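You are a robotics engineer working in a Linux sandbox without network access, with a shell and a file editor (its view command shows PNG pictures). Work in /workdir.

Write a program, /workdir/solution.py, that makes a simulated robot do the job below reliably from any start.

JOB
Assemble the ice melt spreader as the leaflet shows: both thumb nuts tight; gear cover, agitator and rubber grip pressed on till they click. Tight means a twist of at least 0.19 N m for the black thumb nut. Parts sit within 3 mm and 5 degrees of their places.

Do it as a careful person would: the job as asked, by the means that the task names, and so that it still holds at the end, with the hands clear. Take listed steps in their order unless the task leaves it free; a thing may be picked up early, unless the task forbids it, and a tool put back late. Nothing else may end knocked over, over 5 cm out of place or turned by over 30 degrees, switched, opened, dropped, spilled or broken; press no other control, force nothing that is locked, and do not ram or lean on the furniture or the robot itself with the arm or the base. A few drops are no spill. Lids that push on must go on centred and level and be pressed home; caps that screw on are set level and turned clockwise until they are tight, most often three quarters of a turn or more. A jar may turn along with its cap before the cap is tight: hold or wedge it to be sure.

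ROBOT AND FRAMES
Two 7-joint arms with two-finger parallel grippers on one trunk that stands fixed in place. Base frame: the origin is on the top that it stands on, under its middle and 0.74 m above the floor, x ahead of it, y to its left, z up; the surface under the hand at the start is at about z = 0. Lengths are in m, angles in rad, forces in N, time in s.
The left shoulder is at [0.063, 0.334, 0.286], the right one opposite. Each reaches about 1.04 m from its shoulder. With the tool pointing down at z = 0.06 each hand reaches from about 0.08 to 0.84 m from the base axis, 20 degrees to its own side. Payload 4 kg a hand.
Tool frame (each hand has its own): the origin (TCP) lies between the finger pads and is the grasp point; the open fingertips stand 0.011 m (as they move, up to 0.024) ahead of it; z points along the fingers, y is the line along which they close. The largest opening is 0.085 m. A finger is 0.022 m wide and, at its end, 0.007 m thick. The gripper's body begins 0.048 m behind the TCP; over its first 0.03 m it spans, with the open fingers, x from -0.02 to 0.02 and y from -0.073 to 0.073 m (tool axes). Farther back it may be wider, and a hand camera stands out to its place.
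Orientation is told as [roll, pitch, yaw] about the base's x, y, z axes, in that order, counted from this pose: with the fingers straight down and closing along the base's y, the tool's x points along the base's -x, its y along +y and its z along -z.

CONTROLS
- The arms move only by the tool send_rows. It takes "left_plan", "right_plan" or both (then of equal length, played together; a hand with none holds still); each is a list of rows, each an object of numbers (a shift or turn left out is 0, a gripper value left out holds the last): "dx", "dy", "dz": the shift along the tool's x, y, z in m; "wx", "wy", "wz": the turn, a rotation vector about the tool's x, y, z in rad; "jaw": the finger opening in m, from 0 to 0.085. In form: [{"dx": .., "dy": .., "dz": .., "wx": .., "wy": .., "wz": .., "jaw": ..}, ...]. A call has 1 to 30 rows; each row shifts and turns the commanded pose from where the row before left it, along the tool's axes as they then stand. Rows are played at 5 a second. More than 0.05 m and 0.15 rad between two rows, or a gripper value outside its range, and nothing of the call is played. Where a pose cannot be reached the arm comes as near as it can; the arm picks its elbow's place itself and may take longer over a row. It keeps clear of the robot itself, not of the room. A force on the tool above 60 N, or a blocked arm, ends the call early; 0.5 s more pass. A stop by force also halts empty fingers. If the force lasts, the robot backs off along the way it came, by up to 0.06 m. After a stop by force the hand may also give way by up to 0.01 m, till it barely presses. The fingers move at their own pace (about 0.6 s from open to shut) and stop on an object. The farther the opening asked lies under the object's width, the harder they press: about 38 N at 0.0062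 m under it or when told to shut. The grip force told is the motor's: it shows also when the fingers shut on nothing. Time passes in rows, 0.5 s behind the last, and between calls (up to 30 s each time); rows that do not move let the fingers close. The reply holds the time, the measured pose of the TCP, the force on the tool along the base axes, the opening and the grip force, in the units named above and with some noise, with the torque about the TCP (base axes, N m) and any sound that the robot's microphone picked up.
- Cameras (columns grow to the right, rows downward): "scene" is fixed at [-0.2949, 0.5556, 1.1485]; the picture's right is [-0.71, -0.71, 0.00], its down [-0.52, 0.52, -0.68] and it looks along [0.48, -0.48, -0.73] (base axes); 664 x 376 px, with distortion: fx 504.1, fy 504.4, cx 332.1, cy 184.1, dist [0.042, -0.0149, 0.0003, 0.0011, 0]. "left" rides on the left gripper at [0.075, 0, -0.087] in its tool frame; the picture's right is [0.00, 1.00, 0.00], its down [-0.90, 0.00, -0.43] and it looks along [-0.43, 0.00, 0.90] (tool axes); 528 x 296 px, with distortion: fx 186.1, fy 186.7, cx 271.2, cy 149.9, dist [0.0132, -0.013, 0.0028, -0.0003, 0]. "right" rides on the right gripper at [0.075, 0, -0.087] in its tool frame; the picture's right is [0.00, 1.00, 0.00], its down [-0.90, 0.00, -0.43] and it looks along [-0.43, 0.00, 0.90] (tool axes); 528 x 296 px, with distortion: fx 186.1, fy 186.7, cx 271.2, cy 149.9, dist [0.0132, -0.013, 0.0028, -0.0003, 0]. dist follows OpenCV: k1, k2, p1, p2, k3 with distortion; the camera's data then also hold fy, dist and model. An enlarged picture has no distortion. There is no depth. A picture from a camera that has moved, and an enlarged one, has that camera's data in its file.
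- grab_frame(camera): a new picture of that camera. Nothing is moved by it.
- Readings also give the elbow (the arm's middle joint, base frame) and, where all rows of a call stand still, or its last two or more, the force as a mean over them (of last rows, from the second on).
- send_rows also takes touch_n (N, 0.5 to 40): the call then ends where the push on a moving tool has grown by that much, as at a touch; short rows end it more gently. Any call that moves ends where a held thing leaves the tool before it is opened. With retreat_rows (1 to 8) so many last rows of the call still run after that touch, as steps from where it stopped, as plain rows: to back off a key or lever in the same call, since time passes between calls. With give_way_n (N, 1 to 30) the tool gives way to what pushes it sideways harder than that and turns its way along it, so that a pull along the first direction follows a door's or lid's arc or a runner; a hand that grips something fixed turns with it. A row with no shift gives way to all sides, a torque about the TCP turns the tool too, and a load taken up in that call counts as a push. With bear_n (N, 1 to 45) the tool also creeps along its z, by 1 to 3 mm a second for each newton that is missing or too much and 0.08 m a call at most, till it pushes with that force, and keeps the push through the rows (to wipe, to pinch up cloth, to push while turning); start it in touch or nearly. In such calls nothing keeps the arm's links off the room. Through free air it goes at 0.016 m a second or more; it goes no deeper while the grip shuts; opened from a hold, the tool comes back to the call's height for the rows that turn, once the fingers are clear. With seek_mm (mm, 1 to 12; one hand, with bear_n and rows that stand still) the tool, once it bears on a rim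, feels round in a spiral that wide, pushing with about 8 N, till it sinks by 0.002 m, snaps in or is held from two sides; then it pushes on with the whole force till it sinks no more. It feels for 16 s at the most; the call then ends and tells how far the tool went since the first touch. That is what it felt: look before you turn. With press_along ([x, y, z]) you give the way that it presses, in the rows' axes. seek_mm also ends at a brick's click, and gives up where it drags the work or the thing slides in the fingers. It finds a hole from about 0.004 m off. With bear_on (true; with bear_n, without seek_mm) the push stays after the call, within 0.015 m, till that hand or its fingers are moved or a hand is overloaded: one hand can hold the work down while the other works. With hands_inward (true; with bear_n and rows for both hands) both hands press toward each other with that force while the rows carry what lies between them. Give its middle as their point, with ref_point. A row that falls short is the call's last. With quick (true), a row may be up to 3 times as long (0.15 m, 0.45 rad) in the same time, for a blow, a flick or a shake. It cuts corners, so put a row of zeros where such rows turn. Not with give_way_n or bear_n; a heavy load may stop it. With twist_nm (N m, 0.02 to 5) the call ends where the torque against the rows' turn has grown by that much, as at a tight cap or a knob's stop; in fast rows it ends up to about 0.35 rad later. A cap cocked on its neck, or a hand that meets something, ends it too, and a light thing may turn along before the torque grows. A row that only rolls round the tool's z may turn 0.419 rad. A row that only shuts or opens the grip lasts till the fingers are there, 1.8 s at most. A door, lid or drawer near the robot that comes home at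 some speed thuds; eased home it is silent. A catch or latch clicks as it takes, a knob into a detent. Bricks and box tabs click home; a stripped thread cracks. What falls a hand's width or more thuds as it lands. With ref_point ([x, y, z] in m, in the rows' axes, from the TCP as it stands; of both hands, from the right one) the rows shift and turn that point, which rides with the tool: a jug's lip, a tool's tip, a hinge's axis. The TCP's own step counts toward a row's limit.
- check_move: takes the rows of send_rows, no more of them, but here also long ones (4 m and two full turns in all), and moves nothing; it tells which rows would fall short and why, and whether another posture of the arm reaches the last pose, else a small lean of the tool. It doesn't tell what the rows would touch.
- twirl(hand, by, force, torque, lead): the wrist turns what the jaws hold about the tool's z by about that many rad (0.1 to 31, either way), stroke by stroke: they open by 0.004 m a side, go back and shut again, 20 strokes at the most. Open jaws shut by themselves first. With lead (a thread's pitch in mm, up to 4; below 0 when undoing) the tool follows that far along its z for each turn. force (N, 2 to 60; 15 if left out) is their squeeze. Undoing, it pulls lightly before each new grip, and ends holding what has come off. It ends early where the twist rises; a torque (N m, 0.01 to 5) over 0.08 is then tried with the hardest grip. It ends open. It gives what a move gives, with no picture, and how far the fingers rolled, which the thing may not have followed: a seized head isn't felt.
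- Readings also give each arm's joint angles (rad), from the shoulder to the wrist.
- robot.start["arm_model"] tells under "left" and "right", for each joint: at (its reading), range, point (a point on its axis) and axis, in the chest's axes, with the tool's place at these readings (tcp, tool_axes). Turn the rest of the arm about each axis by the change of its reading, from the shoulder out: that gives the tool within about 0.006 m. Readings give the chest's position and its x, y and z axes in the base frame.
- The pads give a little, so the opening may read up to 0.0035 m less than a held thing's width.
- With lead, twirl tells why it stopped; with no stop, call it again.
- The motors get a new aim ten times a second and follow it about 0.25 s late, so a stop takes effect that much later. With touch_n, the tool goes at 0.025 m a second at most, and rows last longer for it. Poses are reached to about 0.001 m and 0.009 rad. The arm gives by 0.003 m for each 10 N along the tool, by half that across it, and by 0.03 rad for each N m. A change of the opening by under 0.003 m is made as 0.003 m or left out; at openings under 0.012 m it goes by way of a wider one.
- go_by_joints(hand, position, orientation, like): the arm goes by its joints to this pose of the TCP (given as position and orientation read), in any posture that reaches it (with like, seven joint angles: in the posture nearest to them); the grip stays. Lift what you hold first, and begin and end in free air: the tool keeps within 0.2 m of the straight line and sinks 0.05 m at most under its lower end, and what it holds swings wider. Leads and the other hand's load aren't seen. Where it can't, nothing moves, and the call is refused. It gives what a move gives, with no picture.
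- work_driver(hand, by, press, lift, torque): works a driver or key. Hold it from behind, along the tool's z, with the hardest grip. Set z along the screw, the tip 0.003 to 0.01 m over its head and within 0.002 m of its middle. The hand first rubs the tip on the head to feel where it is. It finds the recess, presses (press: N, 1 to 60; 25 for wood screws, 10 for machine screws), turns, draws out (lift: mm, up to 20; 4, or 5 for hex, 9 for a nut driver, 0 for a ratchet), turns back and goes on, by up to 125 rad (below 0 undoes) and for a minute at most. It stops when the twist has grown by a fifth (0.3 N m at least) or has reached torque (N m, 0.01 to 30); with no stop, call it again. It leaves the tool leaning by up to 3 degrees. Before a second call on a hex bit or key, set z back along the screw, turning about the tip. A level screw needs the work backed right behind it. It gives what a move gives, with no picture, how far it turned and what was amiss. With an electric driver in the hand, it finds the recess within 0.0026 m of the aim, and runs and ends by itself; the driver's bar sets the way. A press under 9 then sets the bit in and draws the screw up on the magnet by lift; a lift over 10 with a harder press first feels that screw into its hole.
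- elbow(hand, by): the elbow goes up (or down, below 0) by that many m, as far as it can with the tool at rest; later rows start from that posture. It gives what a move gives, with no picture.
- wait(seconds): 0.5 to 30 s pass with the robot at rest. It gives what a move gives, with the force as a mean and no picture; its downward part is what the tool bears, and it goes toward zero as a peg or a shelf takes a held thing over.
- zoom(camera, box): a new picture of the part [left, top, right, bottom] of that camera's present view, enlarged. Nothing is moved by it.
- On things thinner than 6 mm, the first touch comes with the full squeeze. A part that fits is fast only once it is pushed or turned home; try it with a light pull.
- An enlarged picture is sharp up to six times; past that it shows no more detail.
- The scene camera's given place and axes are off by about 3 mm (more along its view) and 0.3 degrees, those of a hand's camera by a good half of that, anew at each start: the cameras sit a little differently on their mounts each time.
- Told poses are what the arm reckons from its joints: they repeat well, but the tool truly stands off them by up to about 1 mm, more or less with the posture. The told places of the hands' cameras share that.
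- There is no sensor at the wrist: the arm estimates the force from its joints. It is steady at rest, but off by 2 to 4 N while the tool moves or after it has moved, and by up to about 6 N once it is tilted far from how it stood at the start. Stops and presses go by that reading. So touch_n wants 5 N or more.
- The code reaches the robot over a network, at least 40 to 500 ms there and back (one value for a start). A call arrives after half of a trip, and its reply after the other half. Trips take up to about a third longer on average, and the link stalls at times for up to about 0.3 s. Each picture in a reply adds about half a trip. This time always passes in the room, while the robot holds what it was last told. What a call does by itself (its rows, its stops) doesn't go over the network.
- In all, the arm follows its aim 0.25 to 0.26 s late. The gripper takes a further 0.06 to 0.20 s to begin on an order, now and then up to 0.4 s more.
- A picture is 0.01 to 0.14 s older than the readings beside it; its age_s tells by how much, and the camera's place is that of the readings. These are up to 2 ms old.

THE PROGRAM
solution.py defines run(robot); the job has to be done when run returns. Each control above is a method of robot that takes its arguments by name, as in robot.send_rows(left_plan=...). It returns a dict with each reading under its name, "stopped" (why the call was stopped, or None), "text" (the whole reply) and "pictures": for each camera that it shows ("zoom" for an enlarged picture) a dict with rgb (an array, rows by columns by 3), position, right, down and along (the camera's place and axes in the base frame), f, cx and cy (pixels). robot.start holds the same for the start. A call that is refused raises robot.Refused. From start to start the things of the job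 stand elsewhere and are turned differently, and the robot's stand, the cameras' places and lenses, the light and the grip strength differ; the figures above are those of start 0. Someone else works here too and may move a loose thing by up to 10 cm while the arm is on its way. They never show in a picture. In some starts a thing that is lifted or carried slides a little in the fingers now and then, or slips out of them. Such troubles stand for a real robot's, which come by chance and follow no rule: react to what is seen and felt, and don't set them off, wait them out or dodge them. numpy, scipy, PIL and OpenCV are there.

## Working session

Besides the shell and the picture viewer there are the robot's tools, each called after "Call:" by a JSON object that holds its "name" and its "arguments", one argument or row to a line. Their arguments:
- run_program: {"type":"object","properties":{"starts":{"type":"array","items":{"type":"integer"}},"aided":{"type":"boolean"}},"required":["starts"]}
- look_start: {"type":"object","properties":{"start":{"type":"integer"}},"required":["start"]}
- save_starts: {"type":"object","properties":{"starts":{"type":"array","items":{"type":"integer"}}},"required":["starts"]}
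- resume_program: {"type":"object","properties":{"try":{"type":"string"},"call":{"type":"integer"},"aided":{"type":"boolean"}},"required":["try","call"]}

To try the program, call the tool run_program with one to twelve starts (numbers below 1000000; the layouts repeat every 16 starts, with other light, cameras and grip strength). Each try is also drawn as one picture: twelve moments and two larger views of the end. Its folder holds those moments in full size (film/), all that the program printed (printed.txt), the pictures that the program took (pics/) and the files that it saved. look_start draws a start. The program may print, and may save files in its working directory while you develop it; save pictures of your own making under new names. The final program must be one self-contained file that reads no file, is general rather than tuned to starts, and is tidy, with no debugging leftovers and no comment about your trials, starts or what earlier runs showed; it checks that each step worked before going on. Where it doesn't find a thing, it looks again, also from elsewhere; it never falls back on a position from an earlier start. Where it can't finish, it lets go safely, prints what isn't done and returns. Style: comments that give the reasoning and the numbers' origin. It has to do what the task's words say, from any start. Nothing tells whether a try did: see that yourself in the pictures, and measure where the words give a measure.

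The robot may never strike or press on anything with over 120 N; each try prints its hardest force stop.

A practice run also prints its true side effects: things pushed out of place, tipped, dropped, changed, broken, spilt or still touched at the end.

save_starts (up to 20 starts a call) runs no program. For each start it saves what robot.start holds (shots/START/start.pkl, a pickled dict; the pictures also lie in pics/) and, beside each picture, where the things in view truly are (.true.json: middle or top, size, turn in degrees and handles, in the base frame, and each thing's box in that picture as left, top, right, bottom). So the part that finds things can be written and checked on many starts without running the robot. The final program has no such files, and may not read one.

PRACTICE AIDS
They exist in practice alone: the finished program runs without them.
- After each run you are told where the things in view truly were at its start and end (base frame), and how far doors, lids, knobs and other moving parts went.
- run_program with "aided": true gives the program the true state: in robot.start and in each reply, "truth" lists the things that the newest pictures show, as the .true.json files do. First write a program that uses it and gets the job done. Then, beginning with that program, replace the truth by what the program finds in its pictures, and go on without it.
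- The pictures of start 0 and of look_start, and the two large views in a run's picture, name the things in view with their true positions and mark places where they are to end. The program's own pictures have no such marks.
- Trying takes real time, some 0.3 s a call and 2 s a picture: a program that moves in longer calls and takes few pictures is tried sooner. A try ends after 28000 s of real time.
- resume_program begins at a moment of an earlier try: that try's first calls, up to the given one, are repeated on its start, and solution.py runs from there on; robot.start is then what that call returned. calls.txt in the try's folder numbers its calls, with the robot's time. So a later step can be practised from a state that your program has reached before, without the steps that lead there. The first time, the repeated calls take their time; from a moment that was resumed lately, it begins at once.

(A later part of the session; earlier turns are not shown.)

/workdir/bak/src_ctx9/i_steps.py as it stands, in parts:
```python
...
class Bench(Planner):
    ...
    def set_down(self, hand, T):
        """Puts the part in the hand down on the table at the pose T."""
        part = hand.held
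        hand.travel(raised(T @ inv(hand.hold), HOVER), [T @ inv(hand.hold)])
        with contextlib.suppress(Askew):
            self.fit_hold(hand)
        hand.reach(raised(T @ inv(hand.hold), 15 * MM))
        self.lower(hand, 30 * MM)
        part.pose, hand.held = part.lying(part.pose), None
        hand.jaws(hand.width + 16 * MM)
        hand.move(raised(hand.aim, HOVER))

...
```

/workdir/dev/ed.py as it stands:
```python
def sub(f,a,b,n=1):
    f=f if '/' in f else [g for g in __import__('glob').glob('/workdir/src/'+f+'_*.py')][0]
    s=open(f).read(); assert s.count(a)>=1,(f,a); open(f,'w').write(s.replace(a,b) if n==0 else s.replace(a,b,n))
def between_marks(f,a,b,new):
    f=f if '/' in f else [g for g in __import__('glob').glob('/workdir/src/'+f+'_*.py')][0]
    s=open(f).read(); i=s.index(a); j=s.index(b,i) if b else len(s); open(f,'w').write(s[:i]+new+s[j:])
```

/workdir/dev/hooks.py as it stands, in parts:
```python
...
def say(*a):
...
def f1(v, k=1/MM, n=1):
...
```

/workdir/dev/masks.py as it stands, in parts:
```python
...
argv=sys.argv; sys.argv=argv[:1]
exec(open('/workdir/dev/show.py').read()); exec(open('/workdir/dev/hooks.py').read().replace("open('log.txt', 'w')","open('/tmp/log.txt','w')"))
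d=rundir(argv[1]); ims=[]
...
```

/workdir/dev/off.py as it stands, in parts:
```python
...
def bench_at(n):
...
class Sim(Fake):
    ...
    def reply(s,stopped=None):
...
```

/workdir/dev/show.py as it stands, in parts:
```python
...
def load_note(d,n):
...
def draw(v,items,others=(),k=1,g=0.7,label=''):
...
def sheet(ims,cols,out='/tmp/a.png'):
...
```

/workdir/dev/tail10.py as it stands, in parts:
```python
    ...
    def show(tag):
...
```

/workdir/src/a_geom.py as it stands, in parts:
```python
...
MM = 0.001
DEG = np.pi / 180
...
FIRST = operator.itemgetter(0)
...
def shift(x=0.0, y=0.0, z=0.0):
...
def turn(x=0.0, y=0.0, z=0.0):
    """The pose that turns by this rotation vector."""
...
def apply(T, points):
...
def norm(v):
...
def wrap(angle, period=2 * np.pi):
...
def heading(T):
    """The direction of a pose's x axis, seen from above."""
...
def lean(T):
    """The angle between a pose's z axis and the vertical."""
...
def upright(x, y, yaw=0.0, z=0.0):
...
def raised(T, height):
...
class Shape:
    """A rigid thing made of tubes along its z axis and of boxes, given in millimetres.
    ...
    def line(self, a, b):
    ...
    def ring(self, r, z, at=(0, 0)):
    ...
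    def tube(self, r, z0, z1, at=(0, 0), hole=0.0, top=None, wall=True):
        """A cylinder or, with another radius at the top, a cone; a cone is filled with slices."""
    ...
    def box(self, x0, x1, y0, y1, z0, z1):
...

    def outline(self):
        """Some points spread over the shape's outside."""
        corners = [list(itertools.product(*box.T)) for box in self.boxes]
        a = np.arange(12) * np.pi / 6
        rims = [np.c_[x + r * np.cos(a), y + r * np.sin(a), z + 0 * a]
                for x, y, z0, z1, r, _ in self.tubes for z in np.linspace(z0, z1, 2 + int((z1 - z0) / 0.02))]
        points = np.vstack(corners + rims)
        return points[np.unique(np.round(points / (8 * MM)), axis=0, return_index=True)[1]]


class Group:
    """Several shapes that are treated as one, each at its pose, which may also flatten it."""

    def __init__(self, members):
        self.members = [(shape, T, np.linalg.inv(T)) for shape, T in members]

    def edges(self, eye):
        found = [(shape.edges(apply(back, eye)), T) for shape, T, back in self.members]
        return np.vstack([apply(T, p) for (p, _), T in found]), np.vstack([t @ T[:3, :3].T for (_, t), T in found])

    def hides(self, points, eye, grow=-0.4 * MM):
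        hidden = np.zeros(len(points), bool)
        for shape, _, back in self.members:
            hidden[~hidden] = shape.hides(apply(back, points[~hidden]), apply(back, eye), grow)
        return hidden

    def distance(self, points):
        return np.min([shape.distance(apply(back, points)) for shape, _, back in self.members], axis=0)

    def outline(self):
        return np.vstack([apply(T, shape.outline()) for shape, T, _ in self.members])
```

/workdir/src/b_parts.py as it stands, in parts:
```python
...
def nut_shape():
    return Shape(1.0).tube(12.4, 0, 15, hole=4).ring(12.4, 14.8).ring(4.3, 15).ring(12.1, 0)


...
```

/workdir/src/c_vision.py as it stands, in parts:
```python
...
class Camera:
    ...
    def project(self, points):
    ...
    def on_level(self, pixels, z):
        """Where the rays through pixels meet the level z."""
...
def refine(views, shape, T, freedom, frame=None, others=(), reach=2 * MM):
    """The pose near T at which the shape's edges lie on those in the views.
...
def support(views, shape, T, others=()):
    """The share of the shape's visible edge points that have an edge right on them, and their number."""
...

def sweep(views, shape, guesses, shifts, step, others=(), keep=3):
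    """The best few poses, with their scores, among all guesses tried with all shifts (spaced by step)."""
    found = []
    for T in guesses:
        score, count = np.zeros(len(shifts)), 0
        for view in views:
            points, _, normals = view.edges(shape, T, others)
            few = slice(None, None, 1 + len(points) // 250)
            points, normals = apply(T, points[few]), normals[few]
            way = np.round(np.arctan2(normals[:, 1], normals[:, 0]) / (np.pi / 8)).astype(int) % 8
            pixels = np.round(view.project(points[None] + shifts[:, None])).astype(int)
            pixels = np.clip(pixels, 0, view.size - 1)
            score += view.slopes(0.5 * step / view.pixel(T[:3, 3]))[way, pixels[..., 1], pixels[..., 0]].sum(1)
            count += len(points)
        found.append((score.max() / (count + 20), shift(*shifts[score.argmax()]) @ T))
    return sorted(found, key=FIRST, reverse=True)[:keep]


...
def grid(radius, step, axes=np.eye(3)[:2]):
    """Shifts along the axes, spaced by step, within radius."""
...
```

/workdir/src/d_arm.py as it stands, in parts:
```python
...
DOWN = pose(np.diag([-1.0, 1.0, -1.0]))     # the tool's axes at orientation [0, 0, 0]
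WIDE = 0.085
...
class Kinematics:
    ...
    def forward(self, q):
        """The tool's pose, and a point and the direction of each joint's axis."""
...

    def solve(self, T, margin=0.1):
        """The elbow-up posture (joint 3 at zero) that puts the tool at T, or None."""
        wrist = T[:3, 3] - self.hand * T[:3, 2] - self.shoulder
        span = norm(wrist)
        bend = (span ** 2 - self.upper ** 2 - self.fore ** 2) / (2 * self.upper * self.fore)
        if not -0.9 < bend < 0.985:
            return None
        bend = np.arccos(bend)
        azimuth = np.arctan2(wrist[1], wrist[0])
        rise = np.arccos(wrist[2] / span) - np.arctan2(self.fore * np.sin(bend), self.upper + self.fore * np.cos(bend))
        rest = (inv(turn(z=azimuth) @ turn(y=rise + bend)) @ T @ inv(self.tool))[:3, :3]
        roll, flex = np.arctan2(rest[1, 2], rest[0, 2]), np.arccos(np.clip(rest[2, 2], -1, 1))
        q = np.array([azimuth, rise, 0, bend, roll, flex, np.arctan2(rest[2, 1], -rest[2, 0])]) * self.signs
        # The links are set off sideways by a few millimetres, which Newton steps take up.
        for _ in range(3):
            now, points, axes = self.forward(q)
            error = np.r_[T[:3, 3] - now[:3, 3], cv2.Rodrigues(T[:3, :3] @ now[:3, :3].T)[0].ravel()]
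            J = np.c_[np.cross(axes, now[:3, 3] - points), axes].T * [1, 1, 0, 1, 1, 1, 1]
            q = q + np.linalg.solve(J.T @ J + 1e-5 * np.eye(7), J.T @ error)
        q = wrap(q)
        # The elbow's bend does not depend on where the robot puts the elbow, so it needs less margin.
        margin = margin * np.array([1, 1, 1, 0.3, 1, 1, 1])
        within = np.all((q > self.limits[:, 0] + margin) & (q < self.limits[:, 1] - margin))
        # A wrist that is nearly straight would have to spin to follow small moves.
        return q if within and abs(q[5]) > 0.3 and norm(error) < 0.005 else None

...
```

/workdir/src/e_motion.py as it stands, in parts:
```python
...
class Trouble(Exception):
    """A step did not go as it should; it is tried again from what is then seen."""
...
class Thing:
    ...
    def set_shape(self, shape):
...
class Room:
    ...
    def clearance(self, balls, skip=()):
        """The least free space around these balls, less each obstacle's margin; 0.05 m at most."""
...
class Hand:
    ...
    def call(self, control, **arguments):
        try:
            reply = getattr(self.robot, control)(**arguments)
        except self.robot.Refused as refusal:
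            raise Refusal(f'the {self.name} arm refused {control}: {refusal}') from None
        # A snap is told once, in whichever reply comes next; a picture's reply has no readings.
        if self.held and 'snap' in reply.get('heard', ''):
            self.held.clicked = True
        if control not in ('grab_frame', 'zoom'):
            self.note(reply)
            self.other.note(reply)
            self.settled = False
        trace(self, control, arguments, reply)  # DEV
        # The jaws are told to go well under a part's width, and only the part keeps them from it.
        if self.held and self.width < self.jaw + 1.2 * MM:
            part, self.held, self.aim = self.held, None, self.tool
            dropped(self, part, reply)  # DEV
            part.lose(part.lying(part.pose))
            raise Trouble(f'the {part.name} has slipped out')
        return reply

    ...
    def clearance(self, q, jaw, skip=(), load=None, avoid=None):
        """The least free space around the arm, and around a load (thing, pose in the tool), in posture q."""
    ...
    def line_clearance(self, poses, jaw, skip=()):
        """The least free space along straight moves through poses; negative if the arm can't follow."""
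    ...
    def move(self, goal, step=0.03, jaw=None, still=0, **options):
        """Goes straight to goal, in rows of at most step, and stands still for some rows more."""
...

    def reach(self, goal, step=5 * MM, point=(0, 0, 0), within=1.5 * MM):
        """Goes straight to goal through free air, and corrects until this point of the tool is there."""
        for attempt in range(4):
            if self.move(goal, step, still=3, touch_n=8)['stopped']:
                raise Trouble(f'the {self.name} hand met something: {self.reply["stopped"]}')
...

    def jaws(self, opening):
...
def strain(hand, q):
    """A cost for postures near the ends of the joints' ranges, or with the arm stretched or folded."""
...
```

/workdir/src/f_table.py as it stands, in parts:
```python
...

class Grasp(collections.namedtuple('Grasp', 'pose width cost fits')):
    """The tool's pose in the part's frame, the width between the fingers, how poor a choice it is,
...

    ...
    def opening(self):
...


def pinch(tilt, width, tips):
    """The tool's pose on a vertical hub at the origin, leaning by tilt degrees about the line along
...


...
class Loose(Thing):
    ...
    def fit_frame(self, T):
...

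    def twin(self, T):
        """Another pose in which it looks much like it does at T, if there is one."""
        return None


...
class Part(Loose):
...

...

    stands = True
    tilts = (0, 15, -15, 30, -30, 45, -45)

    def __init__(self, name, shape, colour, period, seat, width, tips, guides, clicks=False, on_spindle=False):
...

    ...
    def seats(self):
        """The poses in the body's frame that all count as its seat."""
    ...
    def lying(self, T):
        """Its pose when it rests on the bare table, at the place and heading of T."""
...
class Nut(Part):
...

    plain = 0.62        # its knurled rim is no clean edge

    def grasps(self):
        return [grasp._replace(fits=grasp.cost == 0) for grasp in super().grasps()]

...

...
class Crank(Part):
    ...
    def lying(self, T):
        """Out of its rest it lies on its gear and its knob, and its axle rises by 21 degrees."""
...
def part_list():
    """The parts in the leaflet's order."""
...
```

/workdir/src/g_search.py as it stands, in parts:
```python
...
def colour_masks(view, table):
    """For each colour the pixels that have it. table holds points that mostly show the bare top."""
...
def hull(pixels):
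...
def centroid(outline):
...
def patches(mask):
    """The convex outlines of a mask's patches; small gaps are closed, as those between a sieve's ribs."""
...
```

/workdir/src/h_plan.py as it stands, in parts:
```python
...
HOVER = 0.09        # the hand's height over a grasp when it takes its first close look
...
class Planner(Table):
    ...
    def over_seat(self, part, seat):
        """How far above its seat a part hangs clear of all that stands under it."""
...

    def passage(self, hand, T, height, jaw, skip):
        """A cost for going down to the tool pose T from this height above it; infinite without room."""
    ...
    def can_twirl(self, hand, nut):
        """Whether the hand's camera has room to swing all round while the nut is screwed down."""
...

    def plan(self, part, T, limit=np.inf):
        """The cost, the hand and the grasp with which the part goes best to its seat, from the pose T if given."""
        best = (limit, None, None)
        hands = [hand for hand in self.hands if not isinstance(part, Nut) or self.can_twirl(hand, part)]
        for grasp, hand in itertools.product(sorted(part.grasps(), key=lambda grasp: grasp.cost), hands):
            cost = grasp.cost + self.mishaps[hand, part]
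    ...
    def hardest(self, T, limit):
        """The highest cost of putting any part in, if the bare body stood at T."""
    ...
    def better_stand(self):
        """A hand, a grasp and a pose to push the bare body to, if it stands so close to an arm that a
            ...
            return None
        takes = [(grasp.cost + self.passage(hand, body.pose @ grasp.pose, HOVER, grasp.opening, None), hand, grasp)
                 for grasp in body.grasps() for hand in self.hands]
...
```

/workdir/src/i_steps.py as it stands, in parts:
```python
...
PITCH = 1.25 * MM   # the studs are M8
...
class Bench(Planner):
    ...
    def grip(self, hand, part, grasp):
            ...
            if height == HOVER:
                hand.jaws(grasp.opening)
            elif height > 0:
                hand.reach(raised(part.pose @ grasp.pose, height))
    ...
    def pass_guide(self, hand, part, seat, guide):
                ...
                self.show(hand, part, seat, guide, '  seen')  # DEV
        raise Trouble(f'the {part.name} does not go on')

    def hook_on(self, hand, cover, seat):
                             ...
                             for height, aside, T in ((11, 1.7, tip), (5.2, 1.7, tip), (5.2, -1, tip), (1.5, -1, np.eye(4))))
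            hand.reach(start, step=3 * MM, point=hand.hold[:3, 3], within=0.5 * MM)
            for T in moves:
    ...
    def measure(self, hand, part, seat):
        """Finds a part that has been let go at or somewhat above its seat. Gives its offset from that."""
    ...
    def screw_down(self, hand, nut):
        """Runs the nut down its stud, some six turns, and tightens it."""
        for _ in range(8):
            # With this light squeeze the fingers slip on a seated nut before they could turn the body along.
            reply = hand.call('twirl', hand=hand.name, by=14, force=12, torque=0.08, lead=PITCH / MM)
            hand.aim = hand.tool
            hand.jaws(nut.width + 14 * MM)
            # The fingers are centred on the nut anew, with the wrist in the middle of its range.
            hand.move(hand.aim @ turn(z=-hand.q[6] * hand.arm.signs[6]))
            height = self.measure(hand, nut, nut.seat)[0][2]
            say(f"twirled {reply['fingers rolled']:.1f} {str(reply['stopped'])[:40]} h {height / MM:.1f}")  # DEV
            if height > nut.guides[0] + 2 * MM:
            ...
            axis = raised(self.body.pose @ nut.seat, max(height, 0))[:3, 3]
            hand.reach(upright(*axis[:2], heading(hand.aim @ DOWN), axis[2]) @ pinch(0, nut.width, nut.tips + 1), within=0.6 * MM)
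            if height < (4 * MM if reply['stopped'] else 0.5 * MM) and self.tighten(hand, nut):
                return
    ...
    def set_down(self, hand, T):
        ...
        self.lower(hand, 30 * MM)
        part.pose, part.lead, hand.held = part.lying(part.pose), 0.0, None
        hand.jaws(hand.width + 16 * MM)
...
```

```bash
cd /workdir; cat > /tmp/e.py <<'EOF'
exec(open('/workdir/dev/ed.py').read())
sub('d', """    def solve(self, T, margin=0.1):""", """    def jacobian(self, q):
        \"\"\"The tool's pose, and how it shifts and turns with each joint.\"\"\"
        tool, points, axes = self.forward(q)
        return tool, np.c_[np.cross(axes, tool[:3, 3] - points), axes].T

    def rolled(self, q, angle):
        \"\"\"The postures on the way as rows roll the tool in place. The robot shares a roll among all joints,
        sparing the last one a little, so that the elbow swings out by some 4 cm for each radian.\"\"\"
        share = np.array([1, 1, 1, 1, 1, 1, 0.8])
        for _ in range(5):
            tool, J = self.jacobian(q)
            q = q + share * (np.linalg.pinv(J * share) @ np.r_[0, 0, 0, tool[:3, 2] * angle / 5])
            yield q

    def solve(self, T, margin=0.1):""")
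sub('d', """            now, points, axes = self.forward(q)
            error =""", """            now, J = self.jacobian(q)
            error =""")
sub('d', """            J = np.c_[np.cross(axes, now[:3, 3] - points), axes].T * [1, 1, 0, 1, 1, 1, 1]
""", """            J = J * [1, 1, 0, 1, 1, 1, 1]
""")
between_marks('h', "    def passage(self", "    def plan(self", """    def passage(self, hand, T, height, jaw, skip, swing=0.0):
        \"\"\"A cost for going down to the tool pose T from this height above it, and for rolling to and fro
        there by swing; infinite without room.\"\"\"
        key = (hand, skip, round(height, 3), round(jaw, 3), (np.round(T, 4) + 0.0).tobytes())
        if key not in self.passages:
            q = hand.arm.solve(T, 0.2)
            room = -1 if q is None else hand.line_clearance([raised(T, height), T], jaw, [skip])
            for angle in (swing, -swing) if swing and room >= 0 else ():
                room = min(room, *(hand.clearance(posture, jaw + 8 * MM, [skip], avoid=hand.other.shoulder)
                                   - (abs(posture[6]) > 2.7) for posture in hand.arm.rolled(q, angle)))
            self.passages[key] = np.inf if room < 0 else strain(hand, q) + max(0.0, 1 - room / 0.008)
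        return self.passages[key]

    def take_cost(self, hand, part, T, grasp):
        return self.passage(hand, T @ grasp.pose, HOVER, part.opening(grasp), part)

    def best_seat(self, hand, part, grasp):
        \"\"\"Of the part's equal seats, the one that the hand reaches best with this grasp, and its cost.\"\"\"
        height, jaw = self.over_seat(part, part.seat) + 5 * MM, grasp.width + 6 * MM
        return min(((self.passage(hand, self.body.pose @ seat @ grasp.pose, height, jaw, part, part.swing), seat)
                    for seat in part.seats()), key=FIRST)

""")
sub('h', """        hands = [hand for hand in self.hands if not isinstance(part, Nut) or self.can_twirl(hand, part)]
""", "")
sub('h', "key=lambda grasp: grasp.cost), hands):", "key=lambda grasp: grasp.cost), self.hands):")
sub('h', "HOVER, grasp.opening, None)", "HOVER, body.opening(grasp), None)")
sub('i', "hand.jaws(grasp.opening)\n        self.lift", "hand.jaws(self.body.opening(grasp))\n        self.lift")
sub('i', "hand.jaws(grasp.opening)", "hand.jaws(part.opening(grasp))")
between_marks('f', "class Grasp(", "def pinch(", """# The tool's pose in the part's frame, the width between the fingers, how poor a choice it is, and
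# whether the part can be put in with it or only carried.
Grasp = collections.namedtuple('Grasp', 'pose width cost fits')


""")
sub('f', """    def twin(self, T):
        \"\"\"Another pose""", """    def opening(self, grasp):
        \"\"\"How far the fingers are opened to take it; within the assembly there is little room.\"\"\"
        return min(grasp.width + (18 if self.fitted is None else 9) * MM, WIDE)

    def twin(self, T):
        \"\"\"Another pose""")
sub('f', """    stands = True
    tilts""", """    stands = True
    swing = 0.0         # how far the hand rolls to and fro at the seat
    tilts""")
sub('f', """    plain = 0.62        # its knurled rim is no clean edge
""", """    plain = 0.62        # its knurled rim is no clean edge
    swing = 1.2
""")
between_marks('i', "        for _ in range(8):\n            # With this light", "            height = self.measure(hand, nut", """        first = heading(hand.aim @ DOWN) + nut.swing
        for _ in range(8):
            # One short stroke at a time keeps the elbow and the camera within the room that was planned for.
            for _ in range(6):
                stroke = wrap(heading(hand.aim @ DOWN) - first) + 2 * nut.swing
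                # With this light squeeze the fingers slip on a seated nut before they could turn the body along.
                stopped = hand.call('twirl', hand=hand.name, by=stroke, force=12, torque=0.08, lead=PITCH / MM)['stopped']
                hand.aim = hand.tool
                hand.jaws(nut.width + 14 * MM)
                hand.move(hand.aim @ turn(z=wrap(heading(hand.aim @ DOWN) - first)))
                if stopped:
                    break
""")
sub('i', """say(f"twirled {reply['fingers rolled']:.1f} {str(reply['stopped'])[:40]} h {height / MM:.1f}")""", """say(f"twirled {str(stopped)[:40]} h {height / MM:.1f} q {f1(hand.q, 1, 2)}")""")
sub('i', "upright(*axis[:2], heading(hand.aim @ DOWN), axis[2])", "upright(*axis[:2], first, axis[2])")
sub('i', "(4 * MM if reply['stopped'] else 0.5 * MM)", "(4 * MM if stopped else 0.5 * MM)")
sub('i', """        hand.jaws(nut.width + 14 * MM)
        return np.sum""", """        hand.jaws(nut.width + 14 * MM)
        hand.move(hand.aim @ turn(z=-0.099 * len(twists)))
        return np.sum""")
sub('e', """        # The jaws are told to go well""", """        if 'blocked' in str(reply.get('stopped')):
            self.aim = self.tool
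            raise Trouble(f'the {self.name} arm was blocked')
        # The jaws are told to go well""")
# the hook may meet the spindle
sub('e', "def reach(self, goal, step=5 * MM, point=(0, 0, 0), within=1.5 * MM):", "def reach(self, goal, step=5 * MM, point=(0, 0, 0), within=1.5 * MM, force=8):")
sub('e', "still=3, touch_n=8)", "still=3, touch_n=force)")
sub('i', "point=hand.hold[:3, 3], within=0.5 * MM)", "point=hand.hold[:3, 3], within=0.5 * MM, force=18)")
sub('i', "part.pose, part.lead, hand.held = part.lying(part.pose), 0.0, None", "part.pose, hand.held = part.lying(part.pose), None")
sub('i', """        raise Trouble(f'the {part.name} does not go on')
""", """        part.lead = 0.0     # it may be the wrong way round after all
        raise Trouble(f'the {part.name} does not go on')
""")
EOF
python3 /tmp/e.py; grep -n "opening" src/*.py dev/*.py | cut -c1-140; grep -h "blocked" runs/*/log.txt | sed 's/.*w [0-9.]* //' | cut -c1-70 | sort | uniq -c; ls dev; sed -n 40,70p dev/off.py
```

```text
src/e_motion.py:249:    def jaws(self, opening):
src/e_motion.py:250:        self.jaw = float(np.clip(opening, 0, WIDE))
src/f_table.py:63:    def opening(self, grasp):
src/h_plan.py:37:        return self.passage(hand, T @ grasp.pose, HOVER, part.opening(grasp), part)
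src/h_plan.py:109:        takes = [(grasp.cost + self.passage(hand, body.pose @ grasp.pose, HOVER, body.opening(grasp), None), hand, grasp)
src/i_steps.py:81:                hand.jaws(part.opening(grasp))
src/i_steps.py:377:        hand.jaws(self.body.opening(grasp))
dev/t5.py:20:        print(h.name,what,' | '.join(why(b,p,h,(p.pose if what=='take' else b.body.pose@p.seat)@g,p.opening if what=='take' els
dev/tail6.py:17:                hand.travel(raised(T, HOVER), [T]); hand.jaws(g.opening); hand.move(T, step=0.02); hand.jaws(max(g.width - 9
      1 stopped (left hand): the arm was blocked; the commanded pose is now th
     10 the arm was blocked (upper arm on something outside) {'the left upper 
      1 the arm was blocked {'the left upper arm leant on something, up to 68 
      1 twirled 1.7 the arm was blocked (upper arm on someth h 4.1
      1 twirled 2.1 the arm was blocked (upper arm on someth h 4.3
      1 twirled 2.1 the arm was blocked (upper arm on someth h 4.5
      1 twirled 2.1 the arm was blocked (upper arm on someth h 5.0
      1 twirled 2.1 the arm was blocked (upper arm on someth h 5.6
      1 twirled 2.1 the arm was blocked (upper arm on someth h 6.0
      1 twirled 2.5 the arm was blocked (upper arm on someth h 6.0
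      1 twirled 2.8 the arm was blocked (upper arm on someth h 7.7
base.py
build.sh
ed.py
hooks.py
lg.sh
lib.py
masks.py
meas.py
mont.py
off.py
off_prop.py
show.py
t1.py
t2.py
t3.py
t4.py
t5.py
t6.py
tail0.py
tail1.py
tail10.py
tail2.py
tail3.py
tail4.py
tail5.py
tail6.py
tail7.py
tail8.py
tail9.py
tail9_held.py
            if q is None or np.abs(q-st['q']).max()>1.2: return s.reply()
            st['q'],st['T']=q,T
            if 'jaw' in row: st['w']=row['jaw']+(0.009 if row['jaw']<st['w']-0.015 and T[2,3]<0.11 and h.jaw<0.062 and s.b.__dict__.get('closing') else 0)
        return s.reply()
def sim_at(n):
    r=Sim(n); b=Bench(r); seed(b,truths(n)); r.attach(b); return b
```

```bash
cd /workdir; cat > dev/t7.py <<'EOF'
exec(open('/workdir/dev/off.py').read())
for n in map(int, sys.argv[1:]):
    t=time.time(); b=bench_at(n)
    c=b.hardest(b.body.pose,9); p=b.better_stand()
    print(n,'hardest %.1f'%c, 'push' if p else '', '%.1f'%b.hardest(p[2],9) if p else '', '%.0fs'%(time.time()-t), flush=True)
EOF
(python3 dev/t7.py 0 1 2 3 4 5 6 7 > /tmp/o1 2>&1 &  python3 dev/t7.py 8 9 10 11 12 13 14 15 > /tmp/o2 2>&1; wait); cat /tmp/o1 /tmp/o2 | paste -sd'|'
```

```text
0 hardest 3.0   15s|1 hardest 1.7   15s|2 hardest 1.1   14s|3 hardest 5.0 push 1.7 31s|4 hardest 3.2   12s|5 hardest 3.8 push 1.1 30s|6 hardest 2.0   12s|7 hardest 1.2   13s|8 hardest 1.1   14s|9 hardest 1.1   16s|10 hardest 2.3   15s|11 hardest 1.7   16s|12 hardest 1.1   14s|13 hardest 2.1   20s|14 hardest 1.3   16s|15 hardest 9.0 push 1.1 20s
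```

```bash
cd /workdir; cat dev/show.py | head -40; cat dev/tail6.py; RAW=1 python3 dev/show.py runs/035_start2 4 0.55 1 2 3 4 5 6 7 8
```

```text
# show.py rundir cols scale n1[:view] n2 ... : draws the fits noted in a run
import pickle,glob,sys,os
for _f in sorted(glob.glob('/workdir/src/[a-y]_*.py')): exec(compile(open(_f).read(),_f,'exec'))
def unpack(p):
    if isinstance(p,list): return Group([(unpack(m),T) for m,T in p])
    s=Shape(); s.__dict__.update(p); s.tags=[None]*len(s.points); return s
def load_note(d,n):
    N=pickle.load(open(f'{d}/n{n}.pkl','rb')); V=[]
    for v in N['views']:
        T=v['pose']; pic=dict(right=T[:3,0],down=T[:3,1],along=T[:3,2],position=T[:3,3],rgb=cv2.imdecode(v['rgb'],1),f=v['f'],cx=v['centre'][0]+.5,cy=v['centre'][1]+.5)
        V.append(View(pic,T,[(unpack(s),t) for s,t in v['screens']]))
    N['views']=V; N['shape']=unpack(N['shape']); N['others']=[(unpack(s),t) for s,t in N['others']]
    return N
def draw(v,items,others=(),k=1,g=0.7,label=''):
    im=cv2.resize((255*(v.rgb[:,:,::-1]/255.)**g).astype(np.uint8),(int(528*k),int(296*k)),interpolation=cv2.INTER_CUBIC if k>=1 else cv2.INTER_AREA)
    kk=k*528/v.size[0]
    for sh,T in items:
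        p,px,n=v.edges(sh,T,others)
        if len(p)==0: continue
        off,st=v.nearest_edges(px,n,2.5)
        for q,o,s in zip(px,off,st):
            good=s>EDGE_FLOOR and abs(o)<max(1,0.5*MM/v.pixel(T[:3,3]))
            cv2.circle(im,tuple(np.round(((q+0.5)*kk-0.5)*16).astype(int)),int(16*0.55*k**0.5),(0,255,0) if good else (0,0,255),-1,cv2.LINE_AA,4)
    cv2.putText(im,label,(3,12),0,0.42,(0,255,255),1)
    return im
def sheet(ims,cols,out='/tmp/a.png'):
    ims=list(ims)
    while len(ims)%cols: ims.append(ims[0]*0)
    cv2.imwrite(out,np.vstack([np.hstack(ims[i:i+cols]) for i in range(0,len(ims),cols)]))
def rundir(a):
    return a if '/' in a else sorted(glob.glob('/workdir/runs/*_start'+a))[-1]
if __name__=='__main__' and len(sys.argv)>4:
    d=rundir(sys.argv[1]); ims=[]
    for a in sys.argv[4:]:
        n,_,i=a.partition(':'); N=load_note(d,n)
        for v in ([N['views'][int(i)]] if i else N['views']):
            ims.append(draw(v,[] if os.environ.get('RAW') else [(N['shape'],N['T'])],N['others'],float(sys.argv[3]),label=f"n{n} {N['label']}"))
    sheet(ims,int(sys.argv[2]))

def run(robot):
    b = Bench(robot); STATE['bench'] = b; load_truth(robot); seed(b, STATE['truth0'])
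    rng = np.random.default_rng(int(abs(b.body.pose[0, 3]) * 1e4))
    def truth(hand, part):
        r = robot.grab_frame(camera=hand.name); ts = [t for t in r['truth'] if t['name'] == part.name]
        r = robot.grab_frame(camera='scene'); ts += [t for t in r['truth'] if t['name'] == part.name]
        return min(ts, key=lambda t: norm(np.array(t['centre'])[:2] - part.centre()[:2]), default=None)
    for part in b.parts[::-1]:
        for k in range(4 if part.stands and part is not b.parts[0] else 1):
            b.passages.clear()
            takes = [(g.cost * rng.random() + rng.random() + b.take_cost(h, part, part.pose, g), h, g) for g in part.grasps() for h in b.hands if g.cost < 2.2]
            c, hand, g = min(takes, key=FIRST)
            if c == np.inf: break
            try:
                T = part.pose @ g.pose
                hand.travel(raised(T, HOVER), [T]); hand.jaws(g.opening); hand.move(T, step=0.02); hand.jaws(max(g.width - 9 * MM, 0))
                H = rng.uniform(0.09, 0.24); a = rng.uniform(0, 6.3); d = np.array([np.cos(a), np.sin(a), 0]) * 0.03
                hand.move(shift(*-d) @ raised(T, H))
                D = inv(hand.aim)[:3, :3] @ d / 2
                rows = [dict(dx=D[0], dy=D[1], dz=D[2]) for i in range(5)]; rows[0]['jaw'] = hand.width + 3 * MM
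                hand.call('send_rows', **{hand.name + '_plan': rows}); hand.aim = hand.tool
                hand.jaws(WIDE); hand.call('wait', seconds=2)
                t = truth(hand, part)
                say('DROP', part.name, 'H %.0f tilt %.0f' % (H / MM, lean(T @ DOWN) / DEG), t and ('-> tilt %s z %.0f moved %.0f' % (t.get('tilt'), t['centre'][2] / MM, norm(np.array(t['centre'])[:2] - part.centre()[:2]) / MM)))
                if t is None: break
                if t.get('tilt', 0) > 3 or abs(t['centre'][2] - part.centre()[2]) > 0.003:
                    v = hand.look(np.array(t['centre']), 0.07); note('drop ' + part.name, 0, np.eye(4), np.eye(4), [v], Shape(), []); part.pose = None; break
                part.pose = truth_pose(t)
            except Trouble as e:
                say('trouble', e); break
```

View /tmp/a.png

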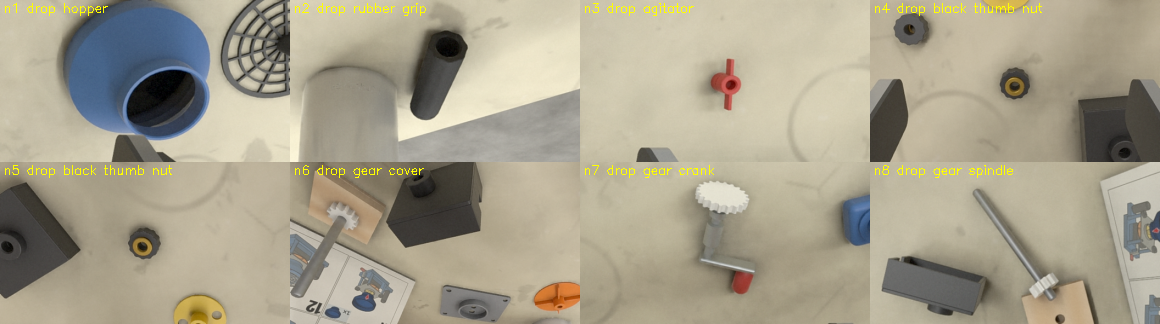

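```bash
cd /workdir; cp -r src bak/src_pre_tumble; cat > /tmp/e.py <<'EOF'
exec(open('/workdir/dev/ed.py').read())
between_marks('a', "    def outline(self):\n        \"\"\"Some points", "class Group", '''    def solids(self):
        """For each solid, some points on its outside."""
        a = np.arange(12) * np.pi / 6
        return [np.array(list(itertools.product(*box.T))) for box in self.boxes] + [
            np.vstack([np.c_[x + r * np.cos(a), y + r * np.sin(a), z + 0 * a]
                       for z in np.linspace(z0, z1, 2 + int((z1 - z0) / 0.02))]) for x, y, z0, z1, r, _ in self.tubes]

    def outline(self):
        """Some points spread over the shape's outside."""
        points = np.vstack(self.solids())
        return points[np.unique(np.round(points / (8 * MM)), axis=0, return_index=True)[1]]


''')
sub('b', """    return Shape(1.0).tube(12.4, 0, 15, hole=4).ring(12.4, 14.8).ring(4.3, 15).ring(12.1, 0)""",
'''    """The brass insert shows from below only."""
    return Shape(1.0).tube(12.4, 0, 15, hole=4).ring(12.4, 14.8).ring(4.3, 15).ring(12.1, 0).ring(7.6, 0)''')
sub('c', '''def sweep(views''', '''def evidence(views, shape, T, others=()):
    """The edge points seen, less those missed. Unlike the share, it favours the pose that explains more."""
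    share, count = support(views, shape, T, others)
    return (2 * share - 1.1) * count


def sweep(views''')
EOF
python3 /tmp/e.py; cat > /tmp/f.py <<'EOF'
exec(open('/workdir/dev/show.py').read().split("if __name__")[0])
import time
def resting(self, polar, roll=0):
    T = turn(y=polar * DEG) @ turn(z=roll * DEG)
    return raised(T, -apply(T, np.vstack(self.shape.solids()))[:, 2].min())
def tumbles(self):
    return [resting(self, polar, roll) for polar in range(0, 181, 15)
            for roll in np.linspace(0, self.period / DEG, max(1, int(round(self.period / DEG * np.sin(polar * DEG) / 15))), endpoint=False)]
parts={p.name:p for p in part_list()}
ims=[]
for d,ns in ((2,range(1,9)),(9,range(1,7)),(11,range(1,8))):
  for n in ns:
    N=load_note(f'/workdir/runs/035_start{d}',n); v=N['views'][0]; part=parts[N['label'][5:]]
    t0=time.time()
    # stand-in for the patch: the picture's middle
    pts=v.on_level(np.array([(x,y) for x in range(10,520,30) for y in range(10,290,30)],float),0)
    m=colour_masks(v,pts)[part.colour]
    P=patches(m); P=[p for p in P if cv2.contourArea(p)>300]
    if not P: print(d,n,'no patch'); continue
    p=min(P,key=lambda p:norm(centroid(p)-v.size/2))
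    G=[]
    for rest in tumbles(part):
        for a in np.linspace(0,2*np.pi,24,endpoint=False) if lean(rest)>0.1 or part.period else [0]:
            T=turn(z=a)@rest; mid=apply(T,part.mark).mean(0); spot=v.on_level(centroid(p),mid[2])[0]; T=shift(*spot-mid)@T
            o=hull(v.project(apply(T,part.mark))); T=shift(*spot-v.on_level(centroid(o),mid[2])[0])@T
            o=o+np.float32(centroid(p)-centroid(o)); c=cv2.intersectConvexConvex(o,p)[0]
            G.append((c/(cv2.contourArea(p)+cv2.contourArea(o)-c),T))
    G.sort(key=FIRST,reverse=True); best=G[0][0]; n0=len(G)
    if best>0.65 and part.mark is part.outline: G=[g for g in G if g[0]>best-0.2]
    t1=time.time()
    r=5*MM+part.radius*(1-best)*(part.mark is part.outline); st=max(r/6,2.5*MM)
    F=sweep([v],part.shape,[T for _,T in G],grid(r,st),st,(),30)
    t2=time.time()
    fr=(4*MM,4*MM,4*MM,0.12,0.12,0.12)
    R=[refine([v],part.shape,T,fr,part.fit_frame(T),(),6*MM) for _,T in F]
    E=[evidence([v],part.shape,T) for T in R]; i=int(np.argmax(E)); T=R[i]
    T=refine([v],part.shape,T,fr,part.fit_frame(T),(),2*MM)
    s=support([v],part.shape,T)
    print(d,n,part.name,'ov %.2f n %d/%d rank %d share %.2f cnt %d lean %.0f low %.0f'%(best,len(G),n0,i,s[0],s[1],lean(T)/DEG,apply(T,np.vstack(part.shape.solids()))[:,2].min()/MM),'t %.1f %.1f %.1f'%(t1-t0,t2-t1,time.time()-t2),flush=True)
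    ims.append(draw(v,[(part.shape,T)],(),0.55,label=f'{d}/{n}'))
sheet(ims,5)
EOF
python3 /tmp/f.py
```

```text
2 1 hopper ov 0.96 n 210/289 rank 15 share 0.67 cnt 287 lean 180 low -0 t 0.1 0.4 0.6
2 2 rubber grip ov 0.83 n 24/289 rank 3 share 0.81 cnt 193 lean 91 low -2 t 0.1 0.2 0.2
2 3 agitator ov 0.96 n 117/2208 rank 2 share 0.99 cnt 171 lean 178 low -6 t 0.2 0.1 0.3
2 4 black thumb nut ov 0.93 n 269/289 rank 4 share 0.81 cnt 204 lean 177 low 5 t 0.1 0.2 0.3
2 5 black thumb nut ov 0.94 n 267/289 rank 20 share 0.71 cnt 204 lean 174 low 3 t 0.0 0.2 0.3
2 6 gear cover ov 0.93 n 454/4416 rank 0 share 0.85 cnt 271 lean 90 low -0 t 0.4 0.6 0.4
2 7 gear crank ov 0.89 n 4416/4416 rank 5 share 0.78 cnt 209 lean 108 low 5 t 0.4 4.6 0.4
2 8 gear spindle ov 0.66 n 41/432 rank 2 share 0.67 cnt 196 lean 101 low -8 t 0.1 0.2 0.3
9 1 hopper ov 0.95 n 87/289 rank 0 share 0.94 cnt 350 lean 62 low 1 t 0.1 0.2 0.5
9 2 rubber grip ov 0.93 n 24/289 rank 5 share 0.88 cnt 181 lean 88 low 0 t 0.0 0.1 0.2
9 3 agitator ov 0.92 n 201/2208 rank 15 share 0.86 cnt 191 lean 177 low -3 t 0.2 0.2 0.3
9 4 black thumb nut ov 0.93 n 273/289 rank 7 share 0.83 cnt 196 lean 179 low 3 t 0.0 0.3 0.3
9 5 gear crank ov 0.92 n 4416/4416 rank 9 share 0.74 cnt 246 lean 102 low 3 t 0.4 4.6 0.4
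9 6 gear spindle ov 0.68 n 33/432 rank 7 share 0.67 cnt 186 lean 115 low -6 t 0.1 0.2 0.3
11 1 hopper ov 0.93 n 109/289 rank 1 share 0.93 cnt 334 lean 61 low 2 t 0.1 0.3 0.5
11 2 rubber grip ov 0.42 n 289/289 rank 11 share 0.85 cnt 172 lean 86 low 0 t 0.1 0.5 0.3
11 3 agitator ov 0.95 n 117/2208 rank 0 share 0.84 cnt 172 lean 88 low 1 t 0.2 0.1 0.3
11 4 black thumb nut ov 0.92 n 274/289 rank 4 share 0.74 cnt 196 lean 179 low 1 t 0.0 0.2 0.3
11 5 black thumb nut ov 0.94 n 253/289 rank 4 share 0.78 cnt 200 lean 173 low 7 t 0.0 0.2 0.3
11 6 gear crank ov 0.95 n 4416/4416 rank 28 share 0.61 cnt 18 lean 85 low -3 t 0.4 3.5 0.3
11 7 gear spindle ov 0.79 n 39/432 rank 3 share 0.65 cnt 173 lean 121 low 5 t 0.1 0.2 0.3
```

View /tmp/a.png

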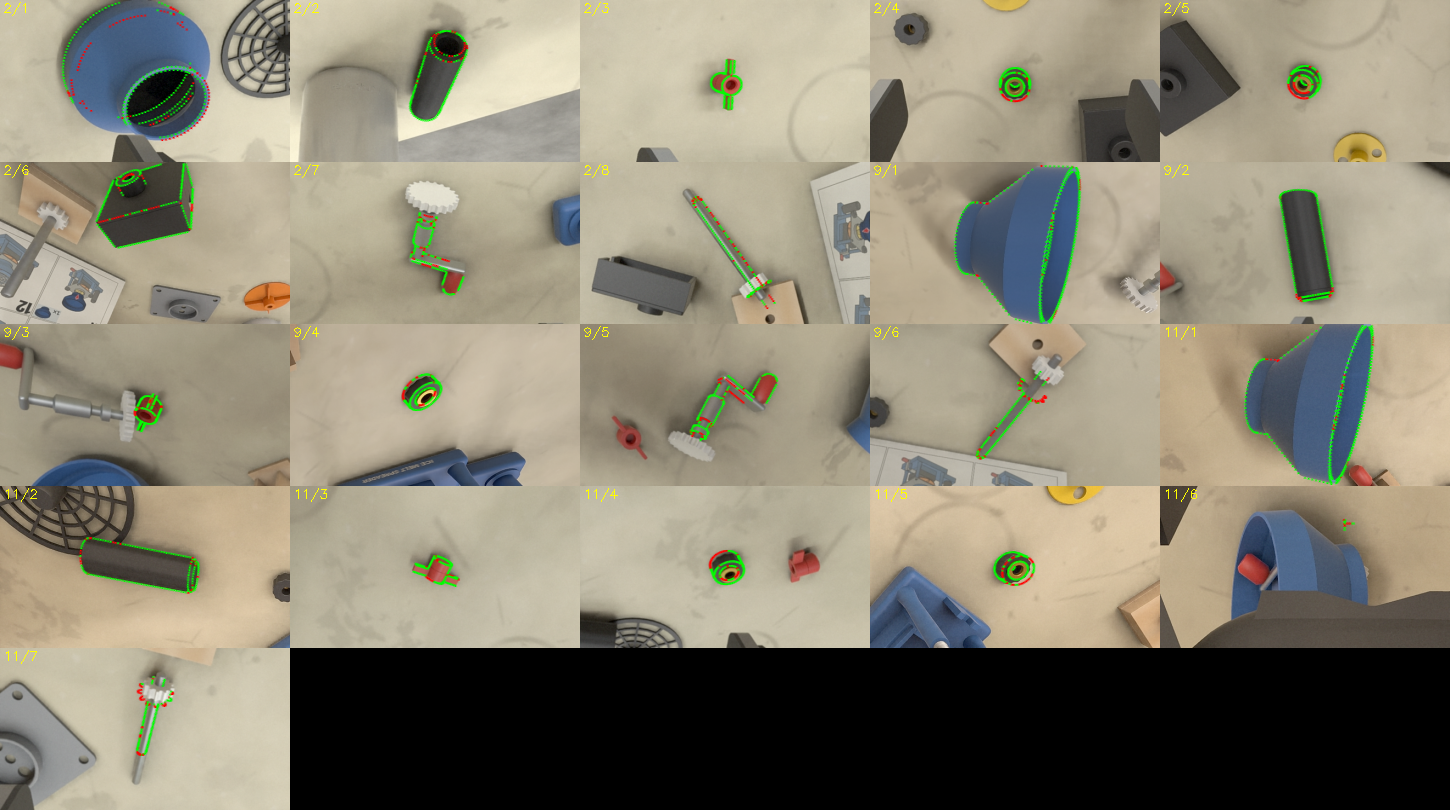

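```bash
cd /workdir; python3 - <<'EOF'
s=open('/tmp/f.py').read()
s=s.replace("parts={p.name:p for p in part_list()}","""parts={p.name:p for p in part_list()}
def sp(kind):
    s = Shape(2.0).tube(3.95, 19, 114).tube(3.95, 0, 10).ring(3.9, 19.2).ring(3.9, 0)
    s.tube(3.95, 114, 117, top=2.8, wall=False).ring(4, 114).ring(2.8, 117)
    if kind==0: return s.tube(12.2,10,19).ring(11.8,10).ring(11.8,19)
    s.tube(11.5, 10, 19, wall=False)
    for a in np.arange(12) * np.pi / 6:
        for z in (10,19):
            corners = apply(turn(z=a), [(9.9, -1.6, z), (12.6, -0.75, z), (12.6, 0.75, z), (9.9, 1.6, z)])
            for start, end in zip(corners, corners[1:]): s.line(start, end)
        for y in (-0.75,0.75): s.line(*apply(turn(z=a),[(12.6,y,10.5),(12.6,y,18.5)]))
    return s
parts['gear spindle'].set_shape(sp(int(sys.argv[1]))); parts['gear spindle'].mark=parts['gear spindle'].outline""")
s=s.replace("((2,range(1,9)),(9,range(1,7)),(11,range(1,8)))","((2,[8]),(9,[6]),(11,[7]))")
s=s.replace("if best>0.65 and part.mark is part.outline: G=[g for g in G if g[0]>best-0.2]","if part.mark is part.outline: G=G[:600]").replace("r=5*MM","r=8*MM").replace("0.55,label","0.9,label").replace("sheet(ims,5)","sheet(ims,3,f'/tmp/s{sys.argv[1]}.png')").replace("st=max(r/6,2.5*MM)","st=2.5*MM")
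open('/tmp/f2.py','w').write(s)
EOF
python3 /tmp/f2.py 0; python3 /tmp/f2.py 1; python3 -c "
import cv2,numpy as np
cv2.imwrite('/tmp/a.png',np.vstack([cv2.imread(f'/tmp/s{i}.png') for i in (0,1)]))"
```

```text
2 8 gear spindle ov 0.75 n 432/432 rank 0 share 0.63 cnt 197 lean 101 low 3 t 0.1 1.8 0.4
9 6 gear spindle ov 0.84 n 432/432 rank 1 share 0.68 cnt 202 lean 115 low -2 t 0.1 1.4 0.4
11 7 gear spindle ov 0.86 n 432/432 rank 19 share 0.50 cnt 193 lean 118 low -4 t 0.1 1.3 0.5
2 8 gear spindle ov 0.72 n 432/432 rank 3 share 0.61 cnt 303 lean 101 low 4 t 0.1 1.9 0.6
9 6 gear spindle ov 0.79 n 432/432 rank 1 share 0.65 cnt 343 lean 84 low 4 t 0.1 1.6 0.6
11 7 gear spindle ov 0.87 n 432/432 rank 3 share 0.61 cnt 309 lean 94 low 1 t 0.1 1.1 0.6
```

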